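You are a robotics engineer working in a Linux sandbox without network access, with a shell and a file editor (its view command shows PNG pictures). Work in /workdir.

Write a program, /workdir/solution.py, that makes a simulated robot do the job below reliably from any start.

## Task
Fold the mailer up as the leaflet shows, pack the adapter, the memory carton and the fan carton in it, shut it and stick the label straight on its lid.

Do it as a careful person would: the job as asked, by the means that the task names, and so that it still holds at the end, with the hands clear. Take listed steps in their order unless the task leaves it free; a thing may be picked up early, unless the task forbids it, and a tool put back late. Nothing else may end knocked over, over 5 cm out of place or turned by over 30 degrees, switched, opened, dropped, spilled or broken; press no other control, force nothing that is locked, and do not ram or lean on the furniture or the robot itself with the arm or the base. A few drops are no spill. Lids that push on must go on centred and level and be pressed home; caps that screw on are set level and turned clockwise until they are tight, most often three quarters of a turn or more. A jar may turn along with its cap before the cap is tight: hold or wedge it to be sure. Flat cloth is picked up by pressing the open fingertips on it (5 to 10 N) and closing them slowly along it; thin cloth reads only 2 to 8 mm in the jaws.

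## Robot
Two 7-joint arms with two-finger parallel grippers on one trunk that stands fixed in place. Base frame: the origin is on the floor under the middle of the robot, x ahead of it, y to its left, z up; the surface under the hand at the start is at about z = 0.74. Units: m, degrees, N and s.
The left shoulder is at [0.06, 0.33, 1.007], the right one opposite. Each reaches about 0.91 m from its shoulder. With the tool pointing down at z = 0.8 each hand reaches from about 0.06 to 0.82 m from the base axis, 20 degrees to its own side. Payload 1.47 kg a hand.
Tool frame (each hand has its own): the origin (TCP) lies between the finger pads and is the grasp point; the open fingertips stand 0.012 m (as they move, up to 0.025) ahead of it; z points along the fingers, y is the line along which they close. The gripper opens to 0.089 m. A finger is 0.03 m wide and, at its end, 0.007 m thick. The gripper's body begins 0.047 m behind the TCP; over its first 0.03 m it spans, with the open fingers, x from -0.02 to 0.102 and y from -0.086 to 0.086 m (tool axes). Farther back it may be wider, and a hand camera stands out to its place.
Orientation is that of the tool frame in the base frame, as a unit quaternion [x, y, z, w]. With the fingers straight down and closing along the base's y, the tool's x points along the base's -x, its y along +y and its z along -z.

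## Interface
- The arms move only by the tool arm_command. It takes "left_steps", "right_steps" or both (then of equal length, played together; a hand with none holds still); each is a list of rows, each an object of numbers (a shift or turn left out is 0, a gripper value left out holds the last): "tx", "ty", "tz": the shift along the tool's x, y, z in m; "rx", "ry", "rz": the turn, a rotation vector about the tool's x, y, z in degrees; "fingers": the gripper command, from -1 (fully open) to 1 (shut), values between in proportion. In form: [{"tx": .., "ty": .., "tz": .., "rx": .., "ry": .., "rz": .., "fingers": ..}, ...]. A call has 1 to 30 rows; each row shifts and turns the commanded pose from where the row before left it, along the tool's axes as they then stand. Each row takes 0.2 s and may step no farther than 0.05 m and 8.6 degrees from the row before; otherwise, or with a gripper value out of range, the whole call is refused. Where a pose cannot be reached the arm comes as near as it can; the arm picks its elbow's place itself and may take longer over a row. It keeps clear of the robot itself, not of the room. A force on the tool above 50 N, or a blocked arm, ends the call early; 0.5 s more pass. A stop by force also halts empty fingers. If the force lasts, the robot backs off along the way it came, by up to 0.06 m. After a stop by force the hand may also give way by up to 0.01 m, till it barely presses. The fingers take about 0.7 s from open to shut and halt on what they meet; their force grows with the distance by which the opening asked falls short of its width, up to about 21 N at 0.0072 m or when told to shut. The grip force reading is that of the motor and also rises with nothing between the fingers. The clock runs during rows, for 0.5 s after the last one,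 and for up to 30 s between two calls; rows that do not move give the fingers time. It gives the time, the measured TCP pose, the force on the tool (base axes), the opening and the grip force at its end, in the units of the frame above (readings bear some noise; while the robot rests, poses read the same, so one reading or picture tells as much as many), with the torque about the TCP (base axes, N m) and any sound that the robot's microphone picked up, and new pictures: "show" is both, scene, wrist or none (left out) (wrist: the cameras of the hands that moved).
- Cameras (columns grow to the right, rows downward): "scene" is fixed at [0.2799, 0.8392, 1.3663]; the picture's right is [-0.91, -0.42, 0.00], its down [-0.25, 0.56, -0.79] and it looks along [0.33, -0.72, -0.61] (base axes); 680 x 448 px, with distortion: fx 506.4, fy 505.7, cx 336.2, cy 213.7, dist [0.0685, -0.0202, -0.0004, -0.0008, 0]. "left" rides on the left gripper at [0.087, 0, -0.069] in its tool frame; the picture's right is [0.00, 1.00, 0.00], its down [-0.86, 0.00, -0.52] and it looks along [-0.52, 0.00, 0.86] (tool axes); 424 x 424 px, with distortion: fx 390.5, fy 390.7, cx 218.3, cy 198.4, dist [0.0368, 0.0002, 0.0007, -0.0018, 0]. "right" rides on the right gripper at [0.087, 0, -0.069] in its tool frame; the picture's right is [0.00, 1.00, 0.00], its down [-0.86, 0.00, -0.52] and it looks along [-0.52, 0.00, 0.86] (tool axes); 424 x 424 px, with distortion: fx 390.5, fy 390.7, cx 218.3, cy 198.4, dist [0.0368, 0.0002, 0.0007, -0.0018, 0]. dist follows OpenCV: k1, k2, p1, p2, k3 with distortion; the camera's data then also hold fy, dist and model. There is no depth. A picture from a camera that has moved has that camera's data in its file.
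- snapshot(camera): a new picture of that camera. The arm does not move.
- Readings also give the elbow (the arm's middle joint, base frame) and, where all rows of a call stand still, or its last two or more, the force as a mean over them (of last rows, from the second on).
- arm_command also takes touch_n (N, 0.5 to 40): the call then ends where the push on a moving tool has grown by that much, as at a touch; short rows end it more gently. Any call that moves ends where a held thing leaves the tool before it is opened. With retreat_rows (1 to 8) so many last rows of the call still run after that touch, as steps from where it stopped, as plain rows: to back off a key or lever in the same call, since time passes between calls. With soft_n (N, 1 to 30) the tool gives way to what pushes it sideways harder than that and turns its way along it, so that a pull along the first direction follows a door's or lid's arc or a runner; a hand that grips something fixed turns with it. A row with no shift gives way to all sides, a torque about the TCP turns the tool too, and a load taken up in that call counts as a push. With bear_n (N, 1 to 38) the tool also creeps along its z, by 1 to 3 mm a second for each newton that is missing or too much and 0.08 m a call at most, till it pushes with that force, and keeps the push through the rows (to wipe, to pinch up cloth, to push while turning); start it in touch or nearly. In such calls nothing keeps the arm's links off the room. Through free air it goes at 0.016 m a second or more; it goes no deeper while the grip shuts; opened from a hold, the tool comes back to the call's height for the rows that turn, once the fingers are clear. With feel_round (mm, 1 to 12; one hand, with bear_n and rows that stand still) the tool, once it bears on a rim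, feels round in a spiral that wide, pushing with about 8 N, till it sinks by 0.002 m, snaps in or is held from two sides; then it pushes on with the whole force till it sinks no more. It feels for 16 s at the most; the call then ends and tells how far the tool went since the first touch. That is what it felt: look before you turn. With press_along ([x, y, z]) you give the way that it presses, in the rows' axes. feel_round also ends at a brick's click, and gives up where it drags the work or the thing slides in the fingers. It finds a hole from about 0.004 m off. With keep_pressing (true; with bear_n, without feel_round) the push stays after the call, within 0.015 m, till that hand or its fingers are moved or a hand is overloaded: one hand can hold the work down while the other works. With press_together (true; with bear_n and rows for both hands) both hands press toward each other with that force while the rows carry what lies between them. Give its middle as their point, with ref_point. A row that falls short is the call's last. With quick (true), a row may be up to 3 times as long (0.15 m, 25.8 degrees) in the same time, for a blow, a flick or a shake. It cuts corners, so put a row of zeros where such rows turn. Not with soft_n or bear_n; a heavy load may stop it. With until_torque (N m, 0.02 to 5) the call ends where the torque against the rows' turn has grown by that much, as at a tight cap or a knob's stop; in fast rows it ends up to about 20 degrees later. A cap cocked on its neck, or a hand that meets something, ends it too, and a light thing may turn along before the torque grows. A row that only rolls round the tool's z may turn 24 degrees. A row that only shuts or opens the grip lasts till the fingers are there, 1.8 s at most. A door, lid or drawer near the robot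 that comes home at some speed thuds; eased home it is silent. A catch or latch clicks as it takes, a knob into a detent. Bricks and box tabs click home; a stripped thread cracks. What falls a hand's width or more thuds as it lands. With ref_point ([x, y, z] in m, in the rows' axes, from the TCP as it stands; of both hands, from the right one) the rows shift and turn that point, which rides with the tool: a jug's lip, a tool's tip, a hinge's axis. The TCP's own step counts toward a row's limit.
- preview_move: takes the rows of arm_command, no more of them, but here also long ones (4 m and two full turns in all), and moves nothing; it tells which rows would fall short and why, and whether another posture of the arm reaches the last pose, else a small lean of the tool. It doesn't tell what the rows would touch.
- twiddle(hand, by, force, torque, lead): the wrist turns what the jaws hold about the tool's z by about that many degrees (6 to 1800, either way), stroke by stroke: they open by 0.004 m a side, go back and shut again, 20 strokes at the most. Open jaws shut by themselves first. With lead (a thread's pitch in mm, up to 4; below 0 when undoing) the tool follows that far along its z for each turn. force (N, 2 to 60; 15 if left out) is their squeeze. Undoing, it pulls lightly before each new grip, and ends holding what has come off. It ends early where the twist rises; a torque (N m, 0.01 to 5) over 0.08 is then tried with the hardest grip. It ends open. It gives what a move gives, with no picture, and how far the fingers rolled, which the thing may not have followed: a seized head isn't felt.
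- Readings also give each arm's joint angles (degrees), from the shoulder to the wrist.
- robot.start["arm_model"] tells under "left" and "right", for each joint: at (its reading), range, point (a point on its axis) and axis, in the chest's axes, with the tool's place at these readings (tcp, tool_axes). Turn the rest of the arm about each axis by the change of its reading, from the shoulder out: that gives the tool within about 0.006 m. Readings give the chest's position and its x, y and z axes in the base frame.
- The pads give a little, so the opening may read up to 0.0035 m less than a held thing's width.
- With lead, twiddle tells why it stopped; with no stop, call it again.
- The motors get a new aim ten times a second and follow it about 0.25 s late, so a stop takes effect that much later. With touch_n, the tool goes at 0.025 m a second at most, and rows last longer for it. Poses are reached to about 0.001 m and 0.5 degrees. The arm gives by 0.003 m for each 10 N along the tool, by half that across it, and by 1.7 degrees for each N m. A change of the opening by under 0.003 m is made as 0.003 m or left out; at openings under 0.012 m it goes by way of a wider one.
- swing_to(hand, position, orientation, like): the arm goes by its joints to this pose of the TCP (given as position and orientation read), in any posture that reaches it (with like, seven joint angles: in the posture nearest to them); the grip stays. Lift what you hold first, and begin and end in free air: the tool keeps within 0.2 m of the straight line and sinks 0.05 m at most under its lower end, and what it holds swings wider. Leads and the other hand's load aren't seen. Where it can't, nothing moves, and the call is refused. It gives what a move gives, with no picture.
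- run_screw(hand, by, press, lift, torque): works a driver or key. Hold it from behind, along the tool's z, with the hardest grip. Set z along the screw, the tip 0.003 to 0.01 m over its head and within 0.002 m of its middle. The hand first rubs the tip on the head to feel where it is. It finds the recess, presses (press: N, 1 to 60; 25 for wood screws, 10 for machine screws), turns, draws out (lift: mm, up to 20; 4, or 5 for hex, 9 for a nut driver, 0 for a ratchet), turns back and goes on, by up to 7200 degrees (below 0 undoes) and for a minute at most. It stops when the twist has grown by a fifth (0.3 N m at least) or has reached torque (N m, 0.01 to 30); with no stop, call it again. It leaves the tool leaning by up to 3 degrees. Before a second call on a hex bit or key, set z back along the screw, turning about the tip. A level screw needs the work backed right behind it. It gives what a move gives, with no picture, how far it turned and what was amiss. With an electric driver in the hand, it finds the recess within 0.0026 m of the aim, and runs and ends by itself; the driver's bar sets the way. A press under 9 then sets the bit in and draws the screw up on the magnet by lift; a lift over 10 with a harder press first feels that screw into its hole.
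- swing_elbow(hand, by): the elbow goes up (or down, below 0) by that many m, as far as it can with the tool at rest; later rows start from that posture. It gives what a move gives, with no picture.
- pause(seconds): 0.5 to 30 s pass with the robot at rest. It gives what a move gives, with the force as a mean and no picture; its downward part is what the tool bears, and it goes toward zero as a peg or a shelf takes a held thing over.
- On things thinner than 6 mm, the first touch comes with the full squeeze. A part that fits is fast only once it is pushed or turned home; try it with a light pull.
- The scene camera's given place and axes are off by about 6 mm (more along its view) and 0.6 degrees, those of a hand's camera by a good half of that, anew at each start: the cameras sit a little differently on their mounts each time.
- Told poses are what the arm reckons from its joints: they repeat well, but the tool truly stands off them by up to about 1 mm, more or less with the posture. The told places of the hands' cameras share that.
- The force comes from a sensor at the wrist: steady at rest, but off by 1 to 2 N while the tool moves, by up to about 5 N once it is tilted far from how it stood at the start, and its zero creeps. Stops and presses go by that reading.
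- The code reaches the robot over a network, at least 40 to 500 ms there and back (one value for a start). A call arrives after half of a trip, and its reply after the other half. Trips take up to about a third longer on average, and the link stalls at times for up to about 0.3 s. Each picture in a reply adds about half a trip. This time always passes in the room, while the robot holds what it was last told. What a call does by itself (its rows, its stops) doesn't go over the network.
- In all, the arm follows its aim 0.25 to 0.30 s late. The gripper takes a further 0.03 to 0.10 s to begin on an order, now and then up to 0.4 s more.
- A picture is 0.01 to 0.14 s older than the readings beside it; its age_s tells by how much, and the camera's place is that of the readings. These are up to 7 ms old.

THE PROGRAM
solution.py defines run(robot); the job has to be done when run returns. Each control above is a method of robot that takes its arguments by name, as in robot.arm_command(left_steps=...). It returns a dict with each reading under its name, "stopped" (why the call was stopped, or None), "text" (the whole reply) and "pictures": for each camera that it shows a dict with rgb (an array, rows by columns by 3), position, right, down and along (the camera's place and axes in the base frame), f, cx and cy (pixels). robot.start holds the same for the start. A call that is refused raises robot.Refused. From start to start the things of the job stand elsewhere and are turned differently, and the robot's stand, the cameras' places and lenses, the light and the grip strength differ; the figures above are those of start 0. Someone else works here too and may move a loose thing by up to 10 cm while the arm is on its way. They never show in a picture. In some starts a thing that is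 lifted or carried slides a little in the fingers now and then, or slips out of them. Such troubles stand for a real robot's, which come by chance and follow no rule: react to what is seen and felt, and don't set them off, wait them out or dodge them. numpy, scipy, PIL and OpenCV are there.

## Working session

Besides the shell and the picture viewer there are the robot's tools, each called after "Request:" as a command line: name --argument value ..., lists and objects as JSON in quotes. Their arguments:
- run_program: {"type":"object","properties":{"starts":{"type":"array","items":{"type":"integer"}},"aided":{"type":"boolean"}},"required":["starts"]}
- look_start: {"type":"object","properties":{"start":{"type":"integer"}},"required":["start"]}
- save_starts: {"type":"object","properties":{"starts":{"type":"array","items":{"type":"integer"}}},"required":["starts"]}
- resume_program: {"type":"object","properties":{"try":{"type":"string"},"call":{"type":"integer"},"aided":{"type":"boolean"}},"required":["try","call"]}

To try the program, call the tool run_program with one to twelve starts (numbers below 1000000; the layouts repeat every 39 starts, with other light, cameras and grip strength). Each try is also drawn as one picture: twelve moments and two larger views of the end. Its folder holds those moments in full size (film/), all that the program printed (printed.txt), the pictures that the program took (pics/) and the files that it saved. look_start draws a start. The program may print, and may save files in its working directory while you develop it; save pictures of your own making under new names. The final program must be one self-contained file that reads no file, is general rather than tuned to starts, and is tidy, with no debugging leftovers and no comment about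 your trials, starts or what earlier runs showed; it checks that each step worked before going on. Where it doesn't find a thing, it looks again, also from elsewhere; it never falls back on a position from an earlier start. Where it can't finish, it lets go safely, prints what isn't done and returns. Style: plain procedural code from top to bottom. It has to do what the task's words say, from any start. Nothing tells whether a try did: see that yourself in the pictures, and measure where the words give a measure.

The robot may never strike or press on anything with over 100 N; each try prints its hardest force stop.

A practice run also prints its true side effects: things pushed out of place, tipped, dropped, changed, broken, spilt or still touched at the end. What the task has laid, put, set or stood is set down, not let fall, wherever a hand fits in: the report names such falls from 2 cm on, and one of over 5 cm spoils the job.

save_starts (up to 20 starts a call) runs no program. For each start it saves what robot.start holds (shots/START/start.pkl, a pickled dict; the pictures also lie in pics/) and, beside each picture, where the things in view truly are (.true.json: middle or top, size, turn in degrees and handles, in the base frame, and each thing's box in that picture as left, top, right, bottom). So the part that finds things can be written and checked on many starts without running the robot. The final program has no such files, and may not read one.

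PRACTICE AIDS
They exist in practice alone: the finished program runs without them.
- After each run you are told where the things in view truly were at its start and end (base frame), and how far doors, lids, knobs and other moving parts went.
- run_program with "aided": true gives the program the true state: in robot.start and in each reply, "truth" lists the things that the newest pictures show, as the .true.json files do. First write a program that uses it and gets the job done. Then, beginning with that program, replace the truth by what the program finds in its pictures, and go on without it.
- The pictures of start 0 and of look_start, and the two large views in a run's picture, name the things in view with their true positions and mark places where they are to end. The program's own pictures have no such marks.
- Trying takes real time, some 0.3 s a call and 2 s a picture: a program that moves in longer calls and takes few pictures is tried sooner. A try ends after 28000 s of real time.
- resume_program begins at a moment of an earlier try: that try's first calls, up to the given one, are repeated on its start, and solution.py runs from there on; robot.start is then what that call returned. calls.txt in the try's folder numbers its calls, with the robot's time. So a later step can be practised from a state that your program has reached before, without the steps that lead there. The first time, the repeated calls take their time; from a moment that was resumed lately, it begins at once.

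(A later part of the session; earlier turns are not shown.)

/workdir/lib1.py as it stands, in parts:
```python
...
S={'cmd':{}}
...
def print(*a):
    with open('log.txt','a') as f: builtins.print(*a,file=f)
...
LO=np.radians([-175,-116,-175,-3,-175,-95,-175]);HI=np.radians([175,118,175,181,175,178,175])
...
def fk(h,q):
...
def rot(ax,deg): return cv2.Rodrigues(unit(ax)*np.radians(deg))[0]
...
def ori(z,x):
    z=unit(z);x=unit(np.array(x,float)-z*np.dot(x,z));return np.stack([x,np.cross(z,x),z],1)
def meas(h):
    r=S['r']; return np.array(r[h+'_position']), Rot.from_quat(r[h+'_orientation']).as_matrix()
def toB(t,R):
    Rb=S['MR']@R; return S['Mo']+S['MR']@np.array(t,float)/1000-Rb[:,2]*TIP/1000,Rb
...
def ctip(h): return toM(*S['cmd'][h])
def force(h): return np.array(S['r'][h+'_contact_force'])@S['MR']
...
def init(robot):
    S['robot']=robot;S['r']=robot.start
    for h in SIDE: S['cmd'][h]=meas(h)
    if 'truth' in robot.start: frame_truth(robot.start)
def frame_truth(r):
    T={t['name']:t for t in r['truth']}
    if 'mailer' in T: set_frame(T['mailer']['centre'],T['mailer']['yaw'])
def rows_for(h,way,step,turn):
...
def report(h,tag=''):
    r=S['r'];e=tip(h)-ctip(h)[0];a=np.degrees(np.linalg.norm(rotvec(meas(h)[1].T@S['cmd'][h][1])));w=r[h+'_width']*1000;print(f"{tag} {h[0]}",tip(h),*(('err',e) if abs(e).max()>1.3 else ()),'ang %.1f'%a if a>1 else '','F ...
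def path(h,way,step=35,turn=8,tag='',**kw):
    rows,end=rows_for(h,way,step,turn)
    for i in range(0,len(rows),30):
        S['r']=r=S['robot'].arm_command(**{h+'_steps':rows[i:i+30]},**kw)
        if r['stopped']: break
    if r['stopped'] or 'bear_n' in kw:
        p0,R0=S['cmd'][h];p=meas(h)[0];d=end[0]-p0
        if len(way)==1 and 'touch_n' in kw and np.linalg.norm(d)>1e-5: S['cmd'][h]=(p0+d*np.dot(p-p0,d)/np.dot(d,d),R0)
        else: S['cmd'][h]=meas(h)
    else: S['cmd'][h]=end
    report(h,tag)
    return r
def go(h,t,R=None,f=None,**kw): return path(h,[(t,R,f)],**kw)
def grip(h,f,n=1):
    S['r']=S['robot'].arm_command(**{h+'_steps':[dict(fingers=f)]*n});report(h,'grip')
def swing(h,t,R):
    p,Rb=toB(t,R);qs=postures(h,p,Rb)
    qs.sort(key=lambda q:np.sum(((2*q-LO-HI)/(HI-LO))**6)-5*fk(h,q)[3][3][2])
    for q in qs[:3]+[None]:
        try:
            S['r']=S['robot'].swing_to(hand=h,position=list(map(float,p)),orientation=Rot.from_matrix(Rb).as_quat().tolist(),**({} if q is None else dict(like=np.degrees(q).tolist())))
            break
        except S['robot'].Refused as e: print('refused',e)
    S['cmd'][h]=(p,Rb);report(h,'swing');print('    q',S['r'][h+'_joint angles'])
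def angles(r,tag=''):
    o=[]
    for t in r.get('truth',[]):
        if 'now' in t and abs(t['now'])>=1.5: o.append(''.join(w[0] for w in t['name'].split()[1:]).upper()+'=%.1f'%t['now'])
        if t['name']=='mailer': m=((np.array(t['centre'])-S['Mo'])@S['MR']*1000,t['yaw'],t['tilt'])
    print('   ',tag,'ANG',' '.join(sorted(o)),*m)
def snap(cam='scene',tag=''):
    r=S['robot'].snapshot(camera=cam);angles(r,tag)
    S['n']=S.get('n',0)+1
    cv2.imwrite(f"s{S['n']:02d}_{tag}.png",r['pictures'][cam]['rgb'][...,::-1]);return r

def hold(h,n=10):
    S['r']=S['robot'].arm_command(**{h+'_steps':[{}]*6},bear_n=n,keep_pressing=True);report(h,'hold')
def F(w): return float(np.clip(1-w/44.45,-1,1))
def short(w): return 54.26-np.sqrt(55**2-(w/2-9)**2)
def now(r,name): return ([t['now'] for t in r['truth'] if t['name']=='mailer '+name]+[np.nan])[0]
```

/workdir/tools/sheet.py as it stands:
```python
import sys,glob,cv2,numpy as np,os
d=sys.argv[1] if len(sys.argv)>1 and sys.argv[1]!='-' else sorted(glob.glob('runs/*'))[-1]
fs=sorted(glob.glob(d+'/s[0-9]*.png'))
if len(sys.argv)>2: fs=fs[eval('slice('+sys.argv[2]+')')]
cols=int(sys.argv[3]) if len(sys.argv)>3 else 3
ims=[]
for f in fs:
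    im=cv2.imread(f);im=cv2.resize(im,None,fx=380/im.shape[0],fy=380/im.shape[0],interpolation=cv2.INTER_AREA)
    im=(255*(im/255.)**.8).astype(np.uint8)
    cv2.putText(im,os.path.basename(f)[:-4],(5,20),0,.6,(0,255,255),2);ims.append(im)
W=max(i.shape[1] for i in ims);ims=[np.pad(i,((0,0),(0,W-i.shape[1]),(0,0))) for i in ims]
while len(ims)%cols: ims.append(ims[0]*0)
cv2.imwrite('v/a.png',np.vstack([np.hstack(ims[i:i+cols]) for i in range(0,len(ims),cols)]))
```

Request:
run_program --starts '[6]' --aided true

```text
start 6: the program ran to its end; ended at 95 s after 68 calls; force stops 0; side effects: none; picture: runs/017_start6/film.png
truly, at the start (base frame, m): mailer middle [0.421, 0.153, 0.741], turned -80.0 degrees; adapter middle [0.408, 0.443, 0.758], turned 98.0 degrees; mailer inside top [0.425, 0.154, 0.743], turned -80.0 degrees; memory carton middle [0.483, 0.454, 0.754], turned 98.0 degrees; fan carton middle [0.564, 0.465, 0.755], turned 98.0 degrees; label middle [0.695, -0.173, 0.815], turned -103.0 degrees; mailer right outer wall middle [0.442, 0.03, 0.741], turned to -0.0 degrees (shut 90.0, open 0.0); mailer right wall top middle [0.448, -0.005, 0.741], turned to 0.0 degrees (shut 90.0, open 0.0); mailer right inner wall middle [0.453, -0.038, 0.741], turned to 0.0 degrees (shut 90.0, open 0.0); mailer right back ear middle [0.528, 0.054, 0.741], turned to 0.0 degrees (shut 90.0, open 0.0); mailer right front ear middle [0.352, 0.023, 0.741], turned to -0.0 degrees (shut 90.0, open 0.0); mailer back wall middle [0.51, 0.168, 0.741], turned to -0.0 degrees (shut 90.0, open 0.0); mailer right lid wing middle [0.616, 0.08, 0.741], turned to 0.0 degrees (shut 90.0, open 0.0); mailer front wall middle [0.332, 0.138, 0.741], turned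 to -0.0 degrees (shut 90.0, open 0.0); mailer lid middle [0.597, 0.183, 0.741], turned to -0.0 degrees (shut 90.0, open 0.0); grey work tray middle [0.489, 0.454, 0.744], turned 98.0 degrees
truly, at the end (base frame, m): mailer middle [0.464, 0.162, 0.742], turned -79.0 degrees; adapter middle [0.408, 0.443, 0.758], turned 98.0 degrees; memory carton middle [0.483, 0.454, 0.754], turned 98.0 degrees; fan carton middle [0.564, 0.465, 0.755], turned 98.0 degrees; label middle [0.695, -0.173, 0.815], turned -103.0 degrees; mailer front wall middle [0.375, 0.145, 0.742], turned to 1.1 degrees (shut 90.0, open 0.0); mailer right front ear middle [0.398, 0.031, 0.742], turned to -0.0 degrees (shut 90.0, open 0.0); mailer right outer wall middle [0.488, 0.039, 0.742], turned to 0.0 degrees (shut 90.0, open 0.0); mailer right wall top middle [0.494, 0.005, 0.742], turned to -0.0 degrees (shut 90.0, open 0.0); mailer back wall middle [0.553, 0.179, 0.742], turned to -0.0 degrees (shut 90.0, open 0.0); mailer left outer wall middle [0.44, 0.285, 0.742], turned to 0.0 degrees (shut 90.0, open 0.0); mailer right inner wall middle [0.501, -0.029, 0.742], turned to -0.0 degrees (shut 90.0, open 0.0); mailer right back ear middle [0.574, 0.065, 0.742], turned to 0.0 degrees (shut 90.0, open 0.0); mailer left wall top middle [0.433, 0.319, 0.742], turned to -0.0 degrees (shut 90.0, open 0.0); mailer left back ear middle [0.529, 0.293, 0.742], turned to 0.0 degrees (shut 90.0, open 0.0); mailer left inner wall middle [0.427, 0.352, 0.742], turned to -0.0 degrees (shut 90.0, open 0.0)
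truly, parts that move: mailer right outer wall turns from 90 (shut) to 0 (open) degrees: -0 at the start, -0.1 to -0 on the way, 0 at the end; mailer right wall top turns from 90 (shut) to 0 (open) degrees: 0 at the start, 0 to 0 on the way, -0 at the end; mailer right inner wall turns from 90 (shut) to 0 (open) degrees: 0 at the start, 0 to 0 on the way, -0 at the end; mailer right back ear turns from 90 (shut) to 0 (open) degrees: 0 at the start, 0 to 0 on the way, 0 at the end; mailer right front ear turns from 90 (shut) to 0 (open) degrees: -0 at the start, -0 to -0 on the way, -0 at the end; mailer back wall turns from 90 (shut) to 0 (open) degrees: -0 at the start, -0 to 2.4 on the way, -0 at the end; mailer right lid wing turns from 90 (shut) to 0 (open) degrees: 0 at the start, 0 to 0 on the way, 0 at the end; mailer front wall turns from 90 (shut) to 0 (open) degrees: -0 at the start, -0 to 5.2 on the way, 1.1 at the end
```

```bash
cd /workdir; ./lg; python3 tools/sheet.py - 0,24,2 3
```

```text
grip r [127.7 18.9 244.3] F [0. 0.1 0. ] w 85.9 
swing r [ 30.2 -112.5 149.6] F [ 0.7 0.2 -1.4] w 85.9 
 q [45.7, 2.2, 29.3, 135.3, -72.5, 46.1, 29.8]
 r [ 29.8 -112.5 80. ] F [ 0.8 -0.1 -1.4] w 85.9 
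 r [ 29.1 -115.3 16.5] F [ 0.9 0.1 -1.3] w 85.9 
 r [ 30.3 -75.4 16. ] F [ 1. -0.3 -1.3] w 85.9 
 ANG [0.2 1. 2. ] -80.0 0
grip r [ 30.4 -75.2 16.3] F [ 0.8 0.4 -0.9] w 5.5 
 ANG BW=2.4 FW=5.2 [-0.9 40.8 6. ] -79.0 3
 r [ 30.5 -75.3 16.2] F [ 0.7 0.6 -1. ] w 5.5 
 42 ANG BW=2.4 FW=5.2 [-0.9 40.8 6. ] -79.0 3
grip r [ 30.4 -75.6 15.9] F [ 0.7 0.3 -1.3] w 69.6 
 open ANG [-1.1 39.8 2. ] -79.0 0
 open ANG [-1.1 39.8 2. ] -79.0 0
 F [ 0.8 0.2 -1.5] tq [15.7 8.4 8. ]
grip r [ 30.4 -75.6 15.9] F [ 0.7 0.1 -1.5] 
 th 48 F [ 0.8 0.1 -1.2] tq [11.8 9.1 8. ]
 th 54 F [ 0.7 0.3 -1.2] tq [7.5 7.8 5. ]
 th 60 F [ 0.5 0.1 -1. ] tq [7.5 7.8 4. ]
 r [ 29.8 -69.7 20.3] F [ 0.7 -0. -0.8] 
 60 ANG [-1.1 39.8 2. ] -79.0 0
grip r [ 29.8 -69.7 20.3] F [ 0.7 0.1 -1. ] w 70.1 
 open ANG [-1.1 39.8 2. ] -79.0 0
 open ANG [-1.1 39.8 2. ] -79.0 0
 F [ 0.6 0.1 -0.8] tq [5.5 8.2 4. ]
grip r [ 29.8 -69.7 20.3] F [ 0.6 -0. -0.8] 
 th 66 F [ 0.4 -0.1 -0.6] tq [5. 5.2 2. ]
 th 72 F [ 0.6 -0.1 -0.5] tq [3.5 8.5 2. ]
 r [ 29.7 -64.6 22.5] F [ 0. 0. -0.6] 
 75 ANG [-1.1 39.8 2. ] -79.0 0
grip r [ 30.1 -65. 22.4] F [ 0.3 0. -0.5] w 70.1 
 open ANG [-1.1 39.8 2. ] -79.0 0
 open ANG [-1.1 39.8 2. ] -79.0 0
 F [ 0.4 -0.1 -0.4] tq [3. 5.6 1. ]
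grip r [ 30.1 -65. 22.3] F [ 0.4 -0.2 -0.5] 
 th 81 F [ 0.2 -0.1 -0.3] tq [2.3 1.6 0. ]
 th 87 F [0.2 0.2 0. ] tq [-1.4 3.3 0. ]
 r [ 29.9 -58.8 23.9] F [-0.1 0. 0.1] 
 90 ANG [-1.1 39.8 2. ] -79.0 0
grip r [ 30. -58.9 23.7] F [ 0.1 -0. 0.1] w 70.1 
 open ANG [-1.1 39.8 2. ] -79.0 0
 open ANG [-1.1 39.8 2. ] -79.0 0
 F [0.2 0.1 0.1] tq [0.3 2. 0. ]
grip r [ 30. -58.9 23.7] F [0.1 0.1 0.2] 
 th 96 F [-0.1 0.1 0.4] tq [-1.3 -1.8 0. ]
 th 102 F [-0.3 0.2 0.7] tq [-0.7 -3.9 1. ]
 r [ 30.6 -54.1 22.7] F [-0.4 0.3 0.8] 
 105 ANG [-1.1 39.8 2. ] -79.0 0
grip r [ 30.4 -54.1 22.7] F [-0.2 0.3 0.7] w 70.1 
 open ANG [-1.1 39.8 2. ] -79.0 0
 open ANG [-1.1 39.8 2. ] -79.0 0
 F [-0.3 0.4 0.7] tq [-2.8 -4.6 1. ]
grip r [ 30.4 -54. 22.7] F [-0.4 0.3 0.8] 
 th 111 F [-0.5 0.1 1. ] tq [ 4.7 -7.9 3. ]
 r [ 29.3 -50.2 21.3] F [-0.6 0.1 0.8] 
 115 ANG [-1.1 39.8 2. ] -79.0 0
grip r [ 29.9 -49.6 21.2] F [-0.6 0.3 1. ] w 70.1 
 open ANG [-1.1 39.8 2. ] -79.0 0
 open ANG [-1.1 39.8 2. ] -79.0 0
 F [-0.7 0.4 1.2] tq [ 3.4 -9.7 5. ]
grip r [ 29.9 -49.6 21.2] F [-0.8 0.3 1.1] 
 th 121 F [-0.6 0.3 1.4] tq [ 6.8 -7.3 4. ]
 r [ 29.9 -46.5 20.1] F [-0.9 0.4 1.6] 
 125 ANG [-1.1 39.8 2. ] -79.0 0
grip r [ 29.9 -46.3 20.3] F [-1.5 0.5 3.3] w 70.1 
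 open ANG [-1.4 43.9 2. ] -79.0 0
 open ANG [-1.4 43.9 2. ] -79.0 0
 F [-1.5 0.4 3.5] tq [16.2 -5.9 9. ]
grip r [ 30.2 -46.3 19.3] F [-0.8 0.5 1.4] 
```

```bash
cd /workdir; cat lib1.py > solution.py; cat >> solution.py <<'E'
def fw(th,x=30,psi=0,r=30,off=0):
    Q=rot(X,-th);e=Q@[0,-1,0];n=Q@Z
    z=-e*np.cos(np.radians(psi))+X*np.sin(np.radians(psi))
    return np.array([x,-59,1.5])+e*r+n*off,ori(z,-X)
def tq(h): return np.array(S['r'][h+'_torque'])@S['MR']*100
def run(robot):
    init(robot);h='right'
    t,R=fw(42,r=18)
    grip(h,F(86))
    swing(h,t-R[:,2]*50+Z*100+[0,0,0],R)
    RL=ori([0,-.3,-1],Y)
    go('left',[-20,40,60],RL,F(80));go('left',[-20,40,-20],touch_n=5);hold('left',15)
    go(h,t-R[:,2]*50+Z*30);go(h,t+[0,-40,0]);go(h,t);snap(h);grip(h,1);snap()
    go('left',[-20,40,40]);go('left',[-200,100,150]);snap()
    prev=42
    for a in (42,60,75,90,105,115,125):
        for th in np.arange(prev,a+1,6)[1:]:
            S['r']=robot.arm_command(right_steps=rows_for(h,[fw(th,r=18)],35,4)[0]+[{}]*3);S['cmd'][h]=toB(*fw(th,r=18));print('   th',th,'F',force(h),'tq',tq(h))
        path(h,[fw(a,r=18)],turn=4);snap(tag=str(a))
        if a<90: prev=a;continue
        grip(h,F(70));snap(tag='open');
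        S['r']=robot.pause(seconds=5);r=snap(tag='open');b=now(r,'front wall');print('   F',force(h),'tq',tq(h))
        grip(h,1);prev=a
E
```

```text
(no output)
```

Request:
run_program --starts '[6]' --aided true

```text
start 6: the program ran to its end; ended at 83 s after 59 calls; force stops 0; side effects: none; picture: runs/018_start6/film.png
truly, at the start (base frame, m): mailer middle [0.421, 0.153, 0.741], turned -80.0 degrees; adapter middle [0.408, 0.443, 0.758], turned 98.0 degrees; mailer inside top [0.425, 0.154, 0.743], turned -80.0 degrees; memory carton middle [0.483, 0.454, 0.754], turned 98.0 degrees; fan carton middle [0.564, 0.465, 0.755], turned 98.0 degrees; label middle [0.695, -0.173, 0.815], turned -103.0 degrees; mailer right outer wall middle [0.442, 0.03, 0.741], turned to -0.0 degrees (shut 90.0, open 0.0); mailer right wall top middle [0.448, -0.005, 0.741], turned to 0.0 degrees (shut 90.0, open 0.0); mailer right inner wall middle [0.453, -0.038, 0.741], turned to 0.0 degrees (shut 90.0, open 0.0); mailer right back ear middle [0.528, 0.054, 0.741], turned to 0.0 degrees (shut 90.0, open 0.0); mailer right front ear middle [0.352, 0.023, 0.741], turned to -0.0 degrees (shut 90.0, open 0.0); mailer back wall middle [0.51, 0.168, 0.741], turned to -0.0 degrees (shut 90.0, open 0.0); mailer right lid wing middle [0.616, 0.08, 0.741], turned to 0.0 degrees (shut 90.0, open 0.0); mailer front wall middle [0.332, 0.138, 0.741], turned to -0.0 degrees (shut 90.0, open 0.0); mailer lid middle [0.597, 0.183, 0.741], turned to -0.0 degrees (shut 90.0, open 0.0); grey work tray middle [0.489, 0.454, 0.744], turned 98.0 degrees
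truly, at the end (base frame, m): mailer middle [0.434, 0.154, 0.742], turned -79.0 degrees; adapter middle [0.408, 0.443, 0.758], turned 98.0 degrees; memory carton middle [0.483, 0.454, 0.754], turned 98.0 degrees; fan carton middle [0.564, 0.465, 0.755], turned 98.0 degrees; label middle [0.695, -0.173, 0.815], turned -103.0 degrees; mailer front wall middle [0.364, 0.14, 0.77], turned to 66.6 degrees (shut 90.0, open 0.0); mailer right front ear middle [0.387, 0.026, 0.769], turned to -0.0 degrees (shut 90.0, open 0.0); mailer right outer wall middle [0.458, 0.031, 0.742], turned to 0.0 degrees (shut 90.0, open 0.0); mailer back wall middle [0.523, 0.172, 0.742], turned to -0.0 degrees (shut 90.0, open 0.0); mailer right wall top middle [0.465, -0.003, 0.742], turned to -0.0 degrees (shut 90.0, open 0.0); mailer left outer wall middle [0.41, 0.276, 0.742], turned to 0.0 degrees (shut 90.0, open 0.0); mailer right back ear middle [0.544, 0.057, 0.742], turned to 0.0 degrees (shut 90.0, open 0.0); mailer right inner wall middle [0.472, -0.037, 0.742], turned to 0.0 degrees (shut 90.0, open 0.0); grey work tray middle [0.489, 0.454, 0.744], turned 98.0 degrees; mailer left back ear middle [0.499, 0.285, 0.742], turned to 0.1 degrees (shut 90.0, open 0.0); mailer left wall top middle [0.403, 0.311, 0.742], turned to -0.0 degrees (shut 90.0, open 0.0)
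truly, parts that move: mailer right outer wall turns from 90 (shut) to 0 (open) degrees: -0 at the start, -0 to 0.8 on the way, 0 at the end; mailer right wall top turns from 90 (shut) to 0 (open) degrees: 0 at the start, 0 to 0 on the way, -0 at the end; mailer right inner wall turns from 90 (shut) to 0 (open) degrees: 0 at the start, 0 to 0 on the way, 0 at the end; mailer right back ear turns from 90 (shut) to 0 (open) degrees: 0 at the start, 0 to 0.1 on the way, 0 at the end; mailer right front ear turns from 90 (shut) to 0 (open) degrees: -0 at the start, -0 to -0 on the way, -0 at the end; mailer back wall turns from 90 (shut) to 0 (open) degrees: -0 at the start, -0 to 3.5 on the way, -0 at the end; mailer right lid wing turns from 90 (shut) to 0 (open) degrees: 0 at the start, 0 to 0 on the way, 0 at the end; mailer front wall turns from 90 (shut) to 0 (open) degrees: -0 at the start, -0 to 126.7 on the way, 66.6 at the end
```

```bash
cd /workdir; ./lg; python3 tools/sheet.py - 0,24,2 3
```

```text
grip r [127.7 18.9 244.3] F [-0. -0.1 0.1] w 85.9 
swing r [ 30. -109.7 147.4] F [ 0.7 -0. -1.4] w 85.9 
 q [54.1, 2.5, 20.4, 135.3, -73.5, 45.4, 30.8]
 l [-19.9 40.5 59.9] F [ 0. -0.3 -0.1] w 79.9 
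 l [-19.7 39.9 -1.1] F [ 0.1 -0.6 1.3] w 79.9 stopped in row 3 (left hand): the force on the tool changed by as much 
hold l [-19.3 40.3 -2.8] err [ 0.7 0.3 -1.7] F [-1.7 -4.2 16.8] w 82.8 
 r [ 29.6 -109.2 76.9] F [ 0.5 0.4 -1.7] w 85.9 
 r [ 29.8 -111.6 14.4] F [ 0.5 0.2 -1.4] w 85.9 
 r [ 30.5 -71.3 13.9] F [ 0.8 -0.5 -1.9] w 85.9 
 ANG [0.2 1. 2. ] -80.0 0
grip r [ 29.9 -66.3 16.7] err [-0.1 6.1 3.1] ang 1.2 F [-0.6 5.7 -1. ] w 3.1 
 ANG BW=3.5 FW=36.8 [0.5 3. 5. ] -80.0 3
 l [-20.5 37.8 29.9] F [ 0.3 -0.2 0.2] w 79.9 stopped in row 2 (left hand): the held thing left the tool; the comman 
 l [-200.2 100.1 150.3] F [0.2 0.2 0.3] w 79.9 
 ANG BW=2.7 FW=37.8 [ 0.6 -2.1 4. ] -80.0 3
 r [ 29.7 -70.9 15. ] err [-0.3 1.5 1.4] ang 1.1 F [ 0.7 0.3 -0.3] w 2.9 
 42 ANG BW=2.7 FW=37.8 [ 0.6 -2.1 4. ] -80.0 3
 th 48 F [ 0.7 -0. 0.1] tq [38.5 16.6 8. ]
 th 54 F [ 0.8 -0.5 0.4] tq [32. -2.6 1. ]
 th 60 F [0.5 0. 0.3] tq [29.7 7. 0. ]
 r [ 30.2 -66.4 18.7] err [0.2 1.6 1.6] F [0.5 0.1 0.3] w 2.9 
 60 ANG BW=3.1 FW=55.4 [ 0.8 -1.2 5. ] -80.0 3
 th 66 F [0.4 0. 0.3] tq [26.9 -2.7 1. ]
 th 72 F [1. 0.3 0.1] tq [26.1 -1.6 1. ]
 r [ 29.1 -62.4 20.9] err [-0.9 1.3 2. ] F [ 0.5 -0.2 0.3] w 2.9 
 75 ANG BW=3.4 FW=70.0 [0. 0. 5.] -80.0 4
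 th 81 F [-0.1 -0.4 0.2] tq [13.8 -2.4 -1. ]
 th 87 F [0.2 0.3 0.6] tq [20. 9.7 -3. ]
 r [ 29.5 -57.7 21.2] err [-0.5 1.3 1.7] ang 1.1 F [-0.5 -0.1 0.8] w 2.9 
 90 ANG BW=3.1 FW=85.4 [0.3 2. 5. ] -80.0 3
grip r [ 30.3 -57.9 20.6] F [0. 0. 0.] w 70.1 
 open ANG FW=44.0 [ 0.5 20.2 2. ] -80.0 0
 open ANG FW=44.0 [ 0.5 20.2 2. ] -80.0 0
 F [ 0.2 -0.1 0. ] tq [2.5 2.6 0. ]
grip r [ 26.4 -49.5 33.5] err [-3.6 9.5 14. ] ang 2.8 F [ 1.2 4.4 17.5] w 2.9 
 th 96 F [ 1.9 3.7 18.5] tq [33.7 1.2 9. ]
 th 102 F [ 0.9 4.2 18. ] tq [ 21.3 -11.9 9. ]
 r [ 27. -45.3 32.6] err [-3. 9. 13.7] ang 1.8 F [ 0.5 4.8 17.9] w 3.1 
 105 ANG FW=103.0 [-0.9 6.3 1. ] -80.0 0
grip r [ 26.8 -45.2 32.4] err [-3.2 9.2 13.5] ang 1.8 F [-0.4 0.2 0.7] w 69.6 
 open ANG FW=55.6 [-1. 34.7 2. ] -79.0 0
 open ANG FW=55.6 [-1. 34.7 2. ] -79.0 0
 F [-0.3 0.2 0.7] tq [-0.7 -3.9 1. ]
grip r [ 25. -41.2 40.3] err [-5. 13.2 21.4] ang 2.8 F [ 0.7 2. 12.3] w 2.9 
 th 111 F [-0.8 8. 27.8] tq [ 11.1 -23.3 -2. ]
 r [ 26. -38.5 37.2] err [-4. 12.9 19.4] ang 2.4 F [-0. 8.5 27.8] w 3.1 
 115 ANG FW=112.7 [-1.1 5.3 2. ] -80.0 0
grip r [ 26.5 -38.5 37. ] err [-3.5 12.9 19.1] ang 2.6 F [-0.4 0.4 1. ] w 69.6 
 open ANG FW=61.8 [-1.9 41. 2. ] -77.0 0
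 open ANG FW=61.8 [-1.9 41. 2. ] -77.0 0
 F [-0.7 0.2 1.3] tq [ 5.3 -10.1 4. ]
grip r [ 25.4 -37.1 41.3] err [-4.6 14.3 23.5] ang 2.7 F [1.1 0.1 8.1] w 2.9 
 th 121 F [-0.8 9.3 29.4] tq [-21.7 -13.4 8. ]
 r [ 26.1 -39.9 35.3] err [-3.9 8.7 19. ] ang 1.4 F [-1.9 6.8 27.5] w 3.6 
 125 ANG FW=126.7 [ 1.9 -6.4 2. ] -79.0 0
grip r [ 25.4 -39.9 36.2] err [-4.6 8.8 20. ] ang 1.4 F [-0.8 0.3 1.5] w 70.1 
 open ANG FW=69.8 [ 1.3 13. 2. ] -79.0 0
 open ANG FW=69.8 [ 1.3 13. 2. ] -79.0 0
 F [-0.8 0.6 1.6] tq [ 6.5 -9.3 6. ]
grip r [ 25.7 -40. 36. ] err [-4.3 8.7 19.8] ang 1.4 F [-0.9 0.5 1.6] 
```

```bash
cd /workdir; cat >> lib1.py <<'E'
def tq(h): return np.array(S['r'][h+'_torque'])@S['MR']*100
def cs(a): return np.cos(np.radians(a)),np.sin(np.radians(a))
def V(*a): return np.array(a,float)
def ef(a): c,s=cs(a);return V(0,-c,s)
def eb(a): c,s=cs(a);return V(0,c,s)
HF=V(0,-59,1.5);HB=V(0,59,1.5)
def pin(h,t,R,w,n=20):
    go(h,V(*t)-R[:,2]*50,R,F(w));go(h,V(*t)+R[:,2]*(short(w)-10));go(h,V(*t)+R[:,2]*30,touch_n=4);hold(h,n)
def unpin(h,d=60):
    t,R=ctip(h);go(h,t-R[:,2]*8);go(h,t-R[:,2]*d)
    if S['r']['stopped']: go(h,t-R[:,2]*d)
E
cat lib1.py > solution.py; cat >> solution.py <<'E'
def run(robot):
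    init(robot);h='right';a='left';x=V(40,0,0)
    R=ori(-ef(55),X);n=ef(145);w=50
    def lower(E,d): return E+R[:,2]*(d+short(w))+n*w/2
    E0=V(40,-121.5,0)
    grip(h,F(w))
    swing(h,lower(E0,14)+[0,-20,120],R)
    RL=ori([0,-.1,-1],Y)
    go(a,[-20,100,120],RL);pin(a,[-20,100,3],RL,80)
    go(h,lower(E0,14)+[0,-20,0]);go(h,lower(E0,14));snap()
    path(h,[(lower(x+HB+ef(th)*180.5,14+th/3),R) for th in range(3,22,3)],step=10);snap()
    path(h,[(lower(x+HB+ef(th)*180.5,14+th/3),R) for th in range(24,48,3)],step=12);snap()
    g=150
    go(h,x+HB+ef(55)*g);grip(h,1);snap()
    path(h,[(x+HB+ef(th)*g,ori(-ef(th),X)) for th in range(60,81,5)]);snap(tag='80')
    unpin(a);go(a,[-200,100,150]);snap()
    path(h,[(x+HB+ef(th)*118+ef(max(th,50))*(g-118),ori(-ef(max(th,50)),X)) for th in range(75,-1,-5)]);snap()
    for th in list(range(55,96,5))+list(range(90,49,-10)): path(h,[(x+HF+ef(th)*(g-118),ori(-ef(th),X))])
    snap();grip(h,F(40));go(h,ctip(h)[0]+ef(50)*60);r=snap();frame_truth(r)
    b=now(r,'back wall')
    RL=ori([.35,0,-1],-X);go(a,[-190,0,100],RL);pin(a,[-150,0,3],RL,80,25)
    R=ori(-Z,X)
    def edge(th): return V(112,0,0)+HB+eb(th)*160+V(0,10,-22)
    go(h,[112,-60,230],R,1);go(h,edge(b)+[0,25,100]);go(h,edge(b)+[0,25,0]);snap()
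    path(h,[(edge(th),R) for th in np.arange(b,65,5)],step=15);snap()
    path(h,[(edge(th),R) for th in np.arange(65,91,5)],step=15);snap()
    def face(th): return V(112,0,0)+HB+eb(th)*138+eb(th-90)*4+V(0,4,0)
    path(h,[(face(th),R) for th in np.arange(95,131,5)],step=15);snap()
    for top in (140,150,160,168):
        path(h,[(face(th),R) for th in list(np.arange(130,top,5))+[top]],step=15);snap(tag=str(top))
        path(h,[(face(th),R) for th in np.arange(top-5,59,-5)],step=15);snap(tag='back')
        path(h,[(face(th),R) for th in np.arange(65,131,5)],step=15)
    path(h,[(face(th),R) for th in np.arange(130,59,-5)],step=15)
    for i in range(3): robot.pause(seconds=30);snap(tag='wait')
E
```

```text
(no output)
```

Request:
run_program --starts '[6]' --aided true

```text
start 6: the program crashed; ended at 60 s after 49 calls; force stops 0; side effects: post box left inner is still touched; picture: runs/019_start6/film.png
truly, at the start (base frame, m): mailer middle [0.421, 0.153, 0.741], turned -80.0 degrees; adapter middle [0.408, 0.443, 0.758], turned 98.0 degrees; mailer inside top [0.425, 0.154, 0.743], turned -80.0 degrees; memory carton middle [0.483, 0.454, 0.754], turned 98.0 degrees; fan carton middle [0.564, 0.465, 0.755], turned 98.0 degrees; label middle [0.695, -0.173, 0.815], turned -103.0 degrees; mailer right outer wall middle [0.442, 0.03, 0.741], turned to -0.0 degrees (shut 90.0, open 0.0); mailer right wall top middle [0.448, -0.005, 0.741], turned to 0.0 degrees (shut 90.0, open 0.0); mailer right inner wall middle [0.453, -0.038, 0.741], turned to 0.0 degrees (shut 90.0, open 0.0); mailer right back ear middle [0.528, 0.054, 0.741], turned to 0.0 degrees (shut 90.0, open 0.0); mailer right front ear middle [0.352, 0.023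, 0.741], turned to -0.0 degrees (shut 90.0, open 0.0); mailer back wall middle [0.51, 0.168, 0.741], turned to -0.0 degrees (shut 90.0, open 0.0); mailer right lid wing middle [0.616, 0.08, 0.741], turned to 0.0 degrees (shut 90.0, open 0.0); mailer front wall middle [0.332, 0.138, 0.741], turned to -0.0 degrees (shut 90.0, open 0.0); mailer lid middle [0.597, 0.183, 0.741], turned to -0.0 degrees (shut 90.0, open 0.0); grey work tray middle [0.489, 0.454, 0.744], turned 98.0 degrees
truly, at the end (base frame, m): mailer middle [0.429, 0.153, 0.742], turned -81.0 degrees; adapter middle [0.408, 0.443, 0.758], turned 98.0 degrees; mailer inside top [0.433, 0.154, 0.743], turned -81.0 degrees; memory carton middle [0.483, 0.454, 0.754], turned 98.0 degrees; fan carton middle [0.564, 0.465, 0.755], turned 98.0 degrees; label middle [0.695, -0.173, 0.815], turned -103.0 degrees; mailer left wall top middle [0.402, 0.311, 0.741], turned to -0.3 degrees (shut 90.0, open 0.0); mailer left outer wall middle [0.408, 0.277, 0.742], turned to -0.0 degrees (shut 90.0, open 0.0); mailer left inner wall middle [0.397, 0.345, 0.741], turned to 0.3 degrees (shut 90.0, open 0.0); mailer left back ear middle [0.494, 0.282, 0.755], turned to 0.0 degrees (shut 90.0, open 0.0); mailer left front ear middle [0.326, 0.254, 0.757], turned to 0.0 degrees (shut 90.0, open 0.0); grey work tray middle [0.489, 0.454, 0.744], turned 98.0 degrees; mailer left lid wing middle [0.577, 0.285, 0.794], turned to 0.3 degrees (shut 90.0, open 0.0); mailer back wall middle [0.515, 0.168, 0.755], turned to 25.6 degrees (shut 90.0, open 0.0); mailer front wall middle [0.344, 0.139, 0.757], turned to 30.8 degrees (shut 90.0, open 0.0); mailer right front ear middle [0.364, 0.025, 0.757], turned to 0.0 degrees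 (shut 90.0, open 0.0)
truly, parts that move: mailer right outer wall turns from 90 (shut) to 0 (open) degrees: -0 at the start, -0 to 0.4 on the way, 0.3 at the end; mailer right wall top turns from 90 (shut) to 0 (open) degrees: 0 at the start, 0 to 0 on the way, -0 at the end; mailer right inner wall turns from 90 (shut) to 0 (open) degrees: 0 at the start, 0 to 0 on the way, -0 at the end; mailer right back ear turns from 90 (shut) to 0 (open) degrees: 0 at the start, 0 to 0 on the way, 0 at the end; mailer right front ear turns from 90 (shut) to 0 (open) degrees: -0 at the start, -0 to -0 on the way, 0 at the end; mailer back wall turns from 90 (shut) to 0 (open) degrees: -0 at the start, -0 to 66.5 on the way, 25.6 at the end; mailer right lid wing turns from 90 (shut) to 0 (open) degrees: 0 at the start, 0 to 0.1 on the way, 0.1 at the end; mailer front wall turns from 90 (shut) to 0 (open) degrees: -0 at the start, -0 to 84.3 on the way, 30.8 at the end
Traceback (most recent call last):
  File "solution.py", line 152, in run
    go(h,[112,-60,230],R,1);go(h,edge(b)+[0,25,100]);go(h,edge(b)+[0,25,0]);snap()
                            ~~^^^^^^^^^^^^^^^^^^^^^^
  File "solution.py", line 90, in go
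    def go(h,t,R=None,f=None,**kw): return path(h,[(t,R,f)],**kw)
                                           ~~~~^^^^^^^^^^^^^^^^^^
  File "solution.py", line 79, in path
    rows,end=rows_for(h,way,step,turn)
             ~~~~~~~~^^^^^^^^^^^^^^^^^
  File "solution.py", line 69, in rows_for
    n=max(1,int(np.ceil(max(np.linalg.norm(t1-t0)/step,a/turn)-1e-6)))
            ~~~^^^^^^^^^^^^^^^^^^^^^^^^^^^^^^^^^^^^^^^^^^^^^^^^^^^^^^
ValueError: cannot convert float NaN to integer
```

```bash
cd /workdir; ./lg; python3 tools/sheet.py - 0,18,2 3
```

```text
grip r [127.7 18.9 244.4] F [ 0.1 -0. 0.1] w 49.9 
swing r [ 40.1 -112.7 121.7] F [ 0.7 -0.1 -1.1] w 49.9 
 q [72.1, 24.7, 11.0, 110.1, 124.9, -48.0, 20.7]
 l [-20.2 99.9 120.3] F [0. 0.2 0.3] w 88.8 
 l [-20.1 104.9 52.2] F [0.1 0.1 0.3] w 79.9 
 l [-19.8 100.5 4.5] F [ 0.2 -0.1 0. ] w 79.9 
 l [-20.4 100. -4.1] F [-0.7 0.1 1.5] w 79.9 stopped in row 1 (left hand): the force on the tool changed by as much 
hold l [-19. 99.8 -6.8] err [ 1. 0.5 -2.8] ang 1.1 F [-3.2 -6.6 22. ] w 84.5 
 r [ 39.9 -111.7 1.5] F [ 0.6 -0. -1.1] w 49.9 
 r [ 39.4 -92.7 1.8] F [ 0.6 -0.7 -1.3] w 49.9 
 ANG [0. 0. 2.] -80.0 0
 r [ 39.2 -77.2 62.9] F [ 1. -2.7 -1.6] w 50.4 
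 ANG BW=14.3 FW=4.8 L=4.0 [ 0.7 3.9 24. ] -80.0 18
 r [ 39.8 -31.6 119. ] F [ 0.5 -1.7 -1.4] w 50.4 
 ANG BW=38.2 FW=5.5 L=3.9 [ 0.8 16.1 45. ] -80.0 42
 r [ 40. -27.5 124.7] F [ 0.7 -0.5 -2.2] w 49.9 
grip r [ 39.4 -28.1 125.1] F [ 0.8 -1.8 -1.2] w 2.9 
 ANG BW=49.3 FW=1.7 L=4.0 [ 1.2 24.2 53. ] -80.0 53
 r [ 39.6 9.2 144.4] err [ -0.4 -23.7 -4.8] ang 9.0 F [ 0.1 -2.1 -0.5] w 2.9 
 80 ANG BW=66.5 L=3.2 [ 0.9 39.4 60. ] -80.0 70
 l [-19. 101.1 -4. ] F [-0.1 0.2 2.3] w 79.9 stopped in row 1 (left hand): the held thing left the tool; the comman 
 l [-20.1 105.6 55.5] F [0. 0. 0.1] w 79.9 
 l [-199.5 101.1 148.8] F [-0.1 0. 0. ] w 79.9 
 ANG FW=7.3 [ 1.1 46.5 63. ] -80.0 63
 r [ 38.1 -83. 16.7] err [-1.9 -3.4 -9.3] ang 11.5 F [ 1.9 -6.6 22.2] w 5.5 
 ANG BW=26.8 FW=32.9 [0.5 3. 1. ] -81.0 0
 r [ 37.8 -79.7 18.5] err [-2.2 -2.3 -9.2] ang 11.3 F [ 2.4 -3.4 20.4] w 6.0 
 r [ 37.6 -77.7 20.6] err [-2.4 -2.7 -8.7] ang 11.4 F [ 4.6 -5.7 21.7] w 6.0 
 r [ 37.5 -74. 24. ] err [-2.5 -1.4 -6.5] ang 11.3 F [ 3.3 -2.9 22.4] w 4.8 
 r [ 37.5 -71.1 26.3] err [-2.5 -1.1 -5.2] ang 11.4 F [ 3.7 -3.3 23.1] w 3.6 
 r [ 37.5 -67.9 28. ] err [-2.5 -0.7 -4.4] ang 11.2 F [ 3.9 -2.3 25.3] w 3.1 
 r [ 37.4 -65.3 29.1] err [-2.6 -0.7 -3.9] ang 11.0 F [ 2.8 -2.4 26.4] w 2.9 
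 r [ 37.5 -62.4 29.8] err [-2.5 -0.6 -3.6] ang 10.8 F [ 3.6 -2.6 26. ] w 2.9 
 r [ 37.4 -59.4 30.7] err [-2.6 -0.4 -2.8] ang 10.4 F [ 2.4 -1.2 25.8] w 3.1 
 r [ 37.4 -57. 30.8] err [-2.6 -0.7 -2.6] ang 10.4 F [ 2.9 -1.6 27.2] w 3.1 
 r [ 37.5 -59.6 30.5] err [-2.5 -0.6 -3. ] ang 10.5 F [ 2.6 -1. 25.3] w 3.1 
 r [ 37.2 -64.2 28.5] err [-2.8 0.3 -4.5] ang 10.6 F [ 2.3 -0.1 22.3] w 2.9 
 r [ 37. -68.8 25.9] err [-3. 1.2 -5.7] ang 11.2 F [ 3.2 1.9 21.4] w 3.1 
 r [ 36.7 -73.2 22.3] err [-3.3 1.8 -6.9] ang 11.4 F [ 0.8 1.7 20.6] w 3.6 
 r [ 36.6 -77.6 17.5] err [-3.4 2. -8.5] ang 11.7 F [-1.5 4.6 18.7] w 4.3 
 ANG BW=26.7 FW=35.0 [0.1 6.1 2. ] -81.0 0
grip r [ 39.9 -82.2 4.5] err [ -0.1 -2.7 -21.5] ang 9.2 F [ 0.6 0.1 -1.3] w 40.1 
 r [ 40.7 -127.9 44.3] err [ 0.7 -9.8 -27.7] ang 9.2 F [ 0.4 0.1 -1.2] w 40.1 
 ANG FW=30.8 [1.2 6.9 1. ] -81.0 0
 l [-189.7 1. 99.3] F [ 0.1 -0.2 0.3] w 79.9 
 l [-166.2 1.2 50.1] F [ 0.1 -0.1 -0.1] w 79.9 
 l [-150.5 0.8 3.1] F [ 0.1 -0. -0.2] w 79.9 
 l [-148.9 0.9 -0.2] F [ 0.2 -0.8 1.9] w 79.9 stopped in row 1 (left hand): the force on the tool changed by as much 
hold l [-148.1 2.3 -3.4] err [ 0.8 2.3 -3.3] F [-4.5 -5.9 25.7] w 85.2 
 r [112.8 -96.4 210.3] err [ 0.8 -36.4 -19.7] ang 9.0 F [ 0.1 0.1 -0.2] 
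```

View /workdir/v/a.png

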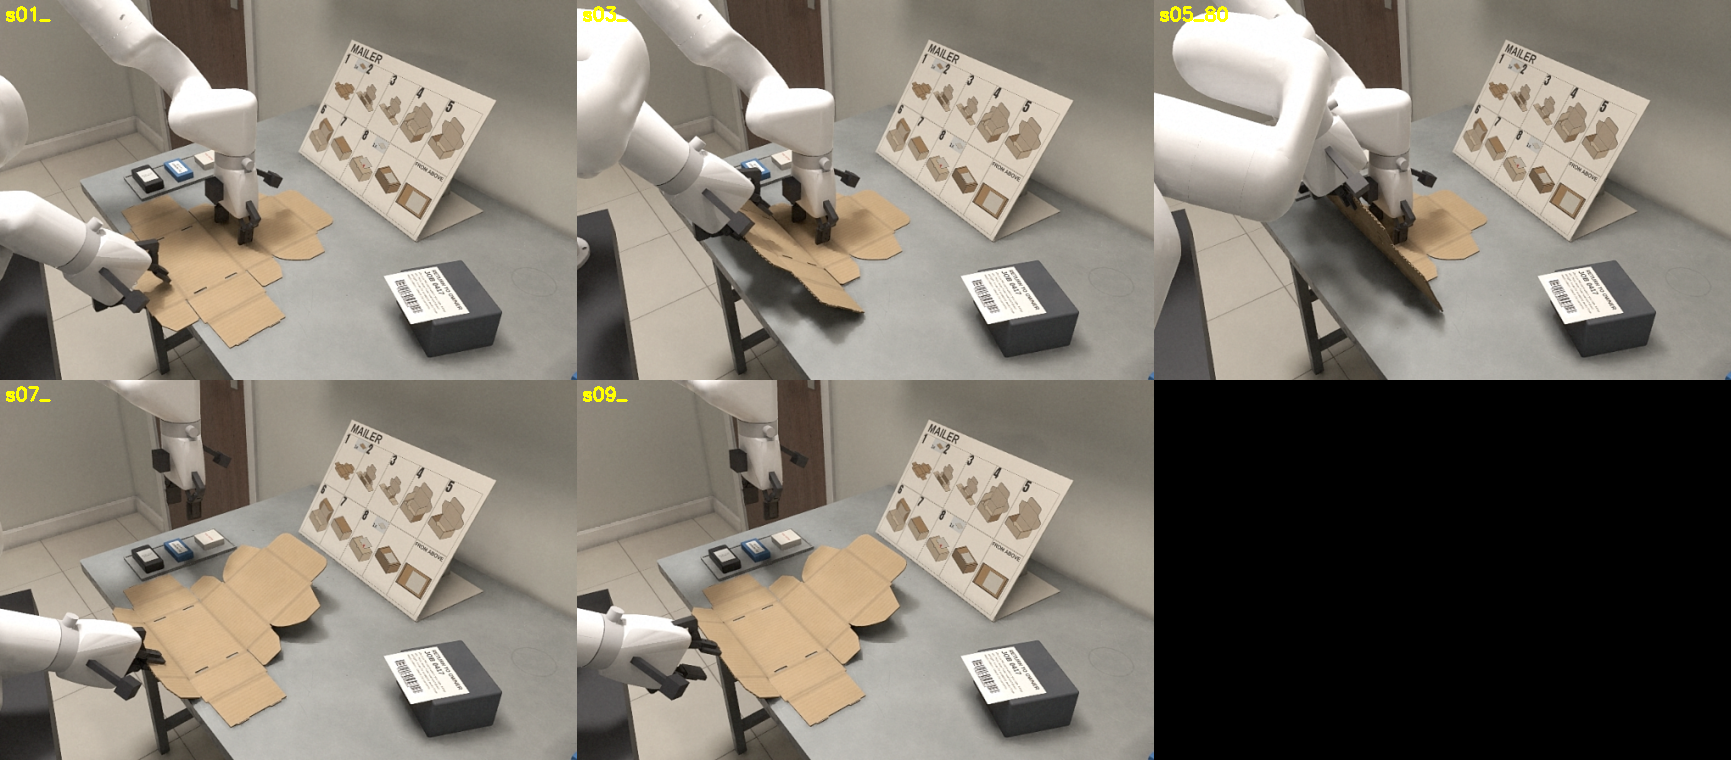

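```bash
cd /workdir; cat > /tmp/t.py <<'E'
import json,numpy as np
for s in (0,6,9,12,21,27):
    T={}
    for c in ('scene','left','right'):
        for t in json.load(open(f'shots/{s}/pics/000_{c}.true.json'))['things']: T[t['name']]=t
    print(s,'; '.join(f"{n} {t.get('centre')} {t.get('yaw')} {[round(x*1000) for x in t['size']]}" for n,t in T.items() if not n.startswith('mailer ') and 'carton' not in n and 'size' in t))
E
python3 /tmp/t.py
```

```text
0 mailer [0.518, 0.094, 0.741] -49.0 [186, 118, 3]; adapter [0.559, 0.488, 0.758] 87.0 [88, 44, 24]; label [0.659, -0.167, 0.815] -99.0 [102, 92, 0]; label feeder [0.696, -0.173, 0.777] -99.0 [120, 118, 75]
6 mailer [0.421, 0.153, 0.741] -80.0 [186, 118, 3]; adapter [0.408, 0.443, 0.758] 98.0 [88, 44, 24]; label [0.695, -0.173, 0.815] -103.0 [102, 92, 0]; grey work tray [0.489, 0.454, 0.744] 98.0 [112, 240, 9]
9 mailer [0.559, 0.122, 0.741] -82.0 [186, 118, 3]; adapter [0.472, 0.404, 0.758] 93.0 [88, 44, 24]; label [0.691, -0.186, 0.815] -126.0 [102, 92, 0]; grey work tray [0.554, 0.408, 0.744] 93.0 [112, 240, 9]
12 mailer [0.489, 0.167, 0.741] -54.0 [186, 118, 3]; adapter [0.631, 0.551, 0.758] -91.0 [88, 44, 24]; label [0.715, -0.04, 0.815] -93.0 [102, 92, 0]; grey work tray [0.549, 0.553, 0.744] -91.0 [112, 240, 9]
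21 mailer [0.587, 0.136, 0.741] -85.0 [186, 118, 3]; adapter [0.716, 0.413, 0.758] -101.0 [88, 44, 24]; label [0.714, -0.157, 0.815] -108.0 [102, 92, 0]
27 mailer [0.54, 0.11, 0.741] -89.0 [186, 118, 3]; adapter [0.715, 0.321, 0.758] 170.0 [88, 44, 24]; label [0.698, -0.144, 0.815] -92.0 [102, 92, 0]
```

```bash
cd /workdir; python3 - <<'E'
s=open('lib1.py').read()
s=s.replace("""    else: S['cmd'][h]=end
    report(h,tag)""","""    else:
        S['cmd'][h]=end
        if 'short' in r['text']: print(r['text'][:600]);S['cmd'][h]=meas(h)
    report(h,tag)""")
s=s.replace("qs.sort(key=lambda q:np.sum(((2*q-LO-HI)/(HI-LO))**6)-5*fk(h,q)[3][3][2])","qs.sort(key=lambda q:np.sum(((2*q-LO-HI)/(HI-LO))**6)-5*fk(h,q)[3][3][2]+3*(q[5]<0))")
s=s.replace("""        if t['name']=='mailer': m=""","""        if 'now' in t: S.setdefault('ang',{})[t['name'][7:]]=t['now']
        if t['name']=='mailer': m=""").replace("    o=[]\n","    o=[];m=()\n")
s=s.replace("return ([t['now'] for t in r['truth'] if t['name']=='mailer '+name]+[np.nan])[0]","return S['ang'][name]")
open('lib1.py','w').write(s)
t=open('solution.py').read();t=t[t.index('def run(robot)'):]
t=t.replace("r=snap();frame_truth(r)","r=snap();frame_truth(r);print(S['r']['text'])")
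open('solution.py','w').write(s+t)
E
```

```text
(no output)
```

Request:
run_program --starts '[6]' --aided true

```text
start 6: the program ran to its end; ended at 163 s after 85 calls; force stops 0; side effects: post box left inner is still touched; picture: runs/020_start6/film.png
truly, at the start (base frame, m): mailer middle [0.421, 0.153, 0.741], turned -80.0 degrees; adapter middle [0.408, 0.443, 0.758], turned 98.0 degrees; mailer inside top [0.425, 0.154, 0.743], turned -80.0 degrees; memory carton middle [0.483, 0.454, 0.754], turned 98.0 degrees; fan carton middle [0.564, 0.465, 0.755], turned 98.0 degrees; label middle [0.695, -0.173, 0.815], turned -103.0 degrees; mailer right outer wall middle [0.442, 0.03, 0.741], turned to -0.0 degrees (shut 90.0, open 0.0); mailer right wall top middle [0.448, -0.005, 0.741], turned to 0.0 degrees (shut 90.0, open 0.0); mailer right inner wall middle [0.453, -0.038, 0.741], turned to 0.0 degrees (shut 90.0, open 0.0); mailer right back ear middle [0.528, 0.054, 0.741], turned to 0.0 degrees (shut 90.0, open 0.0); mailer right front ear middle [0.352, 0.023, 0.741], turned to -0.0 degrees (shut 90.0, open 0.0); mailer back wall middle [0.51, 0.168, 0.741], turned to -0.0 degrees (shut 90.0, open 0.0); mailer right lid wing middle [0.616, 0.08, 0.741], turned to 0.0 degrees (shut 90.0, open 0.0); mailer front wall middle [0.332, 0.138, 0.741], turned to -0.0 degrees (shut 90.0, open 0.0); mailer lid middle [0.597, 0.183, 0.741], turned to -0.0 degrees (shut 90.0, open 0.0); grey work tray middle [0.489, 0.454, 0.744], turned 98.0 degrees
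truly, at the end (base frame, m): mailer middle [0.422, 0.152, 0.742], turned -79.0 degrees; adapter middle [0.408, 0.443, 0.758], turned 98.0 degrees; mailer inside top [0.426, 0.153, 0.743], turned -79.0 degrees; memory carton middle [0.483, 0.454, 0.754], turned 98.0 degrees; fan carton middle [0.564, 0.465, 0.755], turned 98.0 degrees; label middle [0.695, -0.173, 0.815], turned -103.0 degrees; mailer left wall top middle [0.392, 0.309, 0.741], turned to -0.3 degrees (shut 90.0, open 0.0); mailer left outer wall middle [0.399, 0.275, 0.742], turned to -0.0 degrees (shut 90.0, open 0.0); mailer left inner wall middle [0.386, 0.343, 0.741], turned to 0.4 degrees (shut 90.0, open 0.0); mailer left front ear middle [0.321, 0.251, 0.762], turned to 0.0 degrees (shut 90.0, open 0.0); mailer left back ear middle [0.485, 0.283, 0.753], turned to 0.0 degrees (shut 90.0, open 0.0); mailer right front ear middle [0.364, 0.023, 0.762], turned to 0.0 degrees (shut 90.0, open 0.0); mailer front wall middle [0.342, 0.137, 0.763], turned to 43.6 degrees (shut 90.0, open 0.0); grey work tray middle [0.489, 0.454, 0.744], turned 98.0 degrees; mailer back wall middle [0.508, 0.169, 0.754], turned to 22.9 degrees (shut 90.0, open 0.0); mailer left lid wing middle [0.57, 0.288, 0.789], turned to 0.3 degrees (shut 90.0, open 0.0)
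truly, parts that move: mailer right outer wall turns from 90 (shut) to 0 (open) degrees: -0 at the start, -0 to 1 on the way, 0.5 at the end; mailer right wall top turns from 90 (shut) to 0 (open) degrees: 0 at the start, 0 to 0 on the way, 0 at the end; mailer right inner wall turns from 90 (shut) to 0 (open) degrees: 0 at the start, 0 to 0 on the way, 0 at the end; mailer right back ear turns from 90 (shut) to 0 (open) degrees: 0 at the start, 0 to 0.1 on the way, 0.1 at the end; mailer right front ear turns from 90 (shut) to 0 (open) degrees: -0 at the start, -0 to -0 on the way, 0 at the end; mailer back wall turns from 90 (shut) to 0 (open) degrees: -0 at the start, -0 to 59.6 on the way, 22.9 at the end; mailer right lid wing turns from 90 (shut) to 0 (open) degrees: 0 at the start, 0 to 0.2 on the way, 0.2 at the end; mailer front wall turns from 90 (shut) to 0 (open) degrees: -0 at the start, -0 to 50.1 on the way, 43.6 at the end
```

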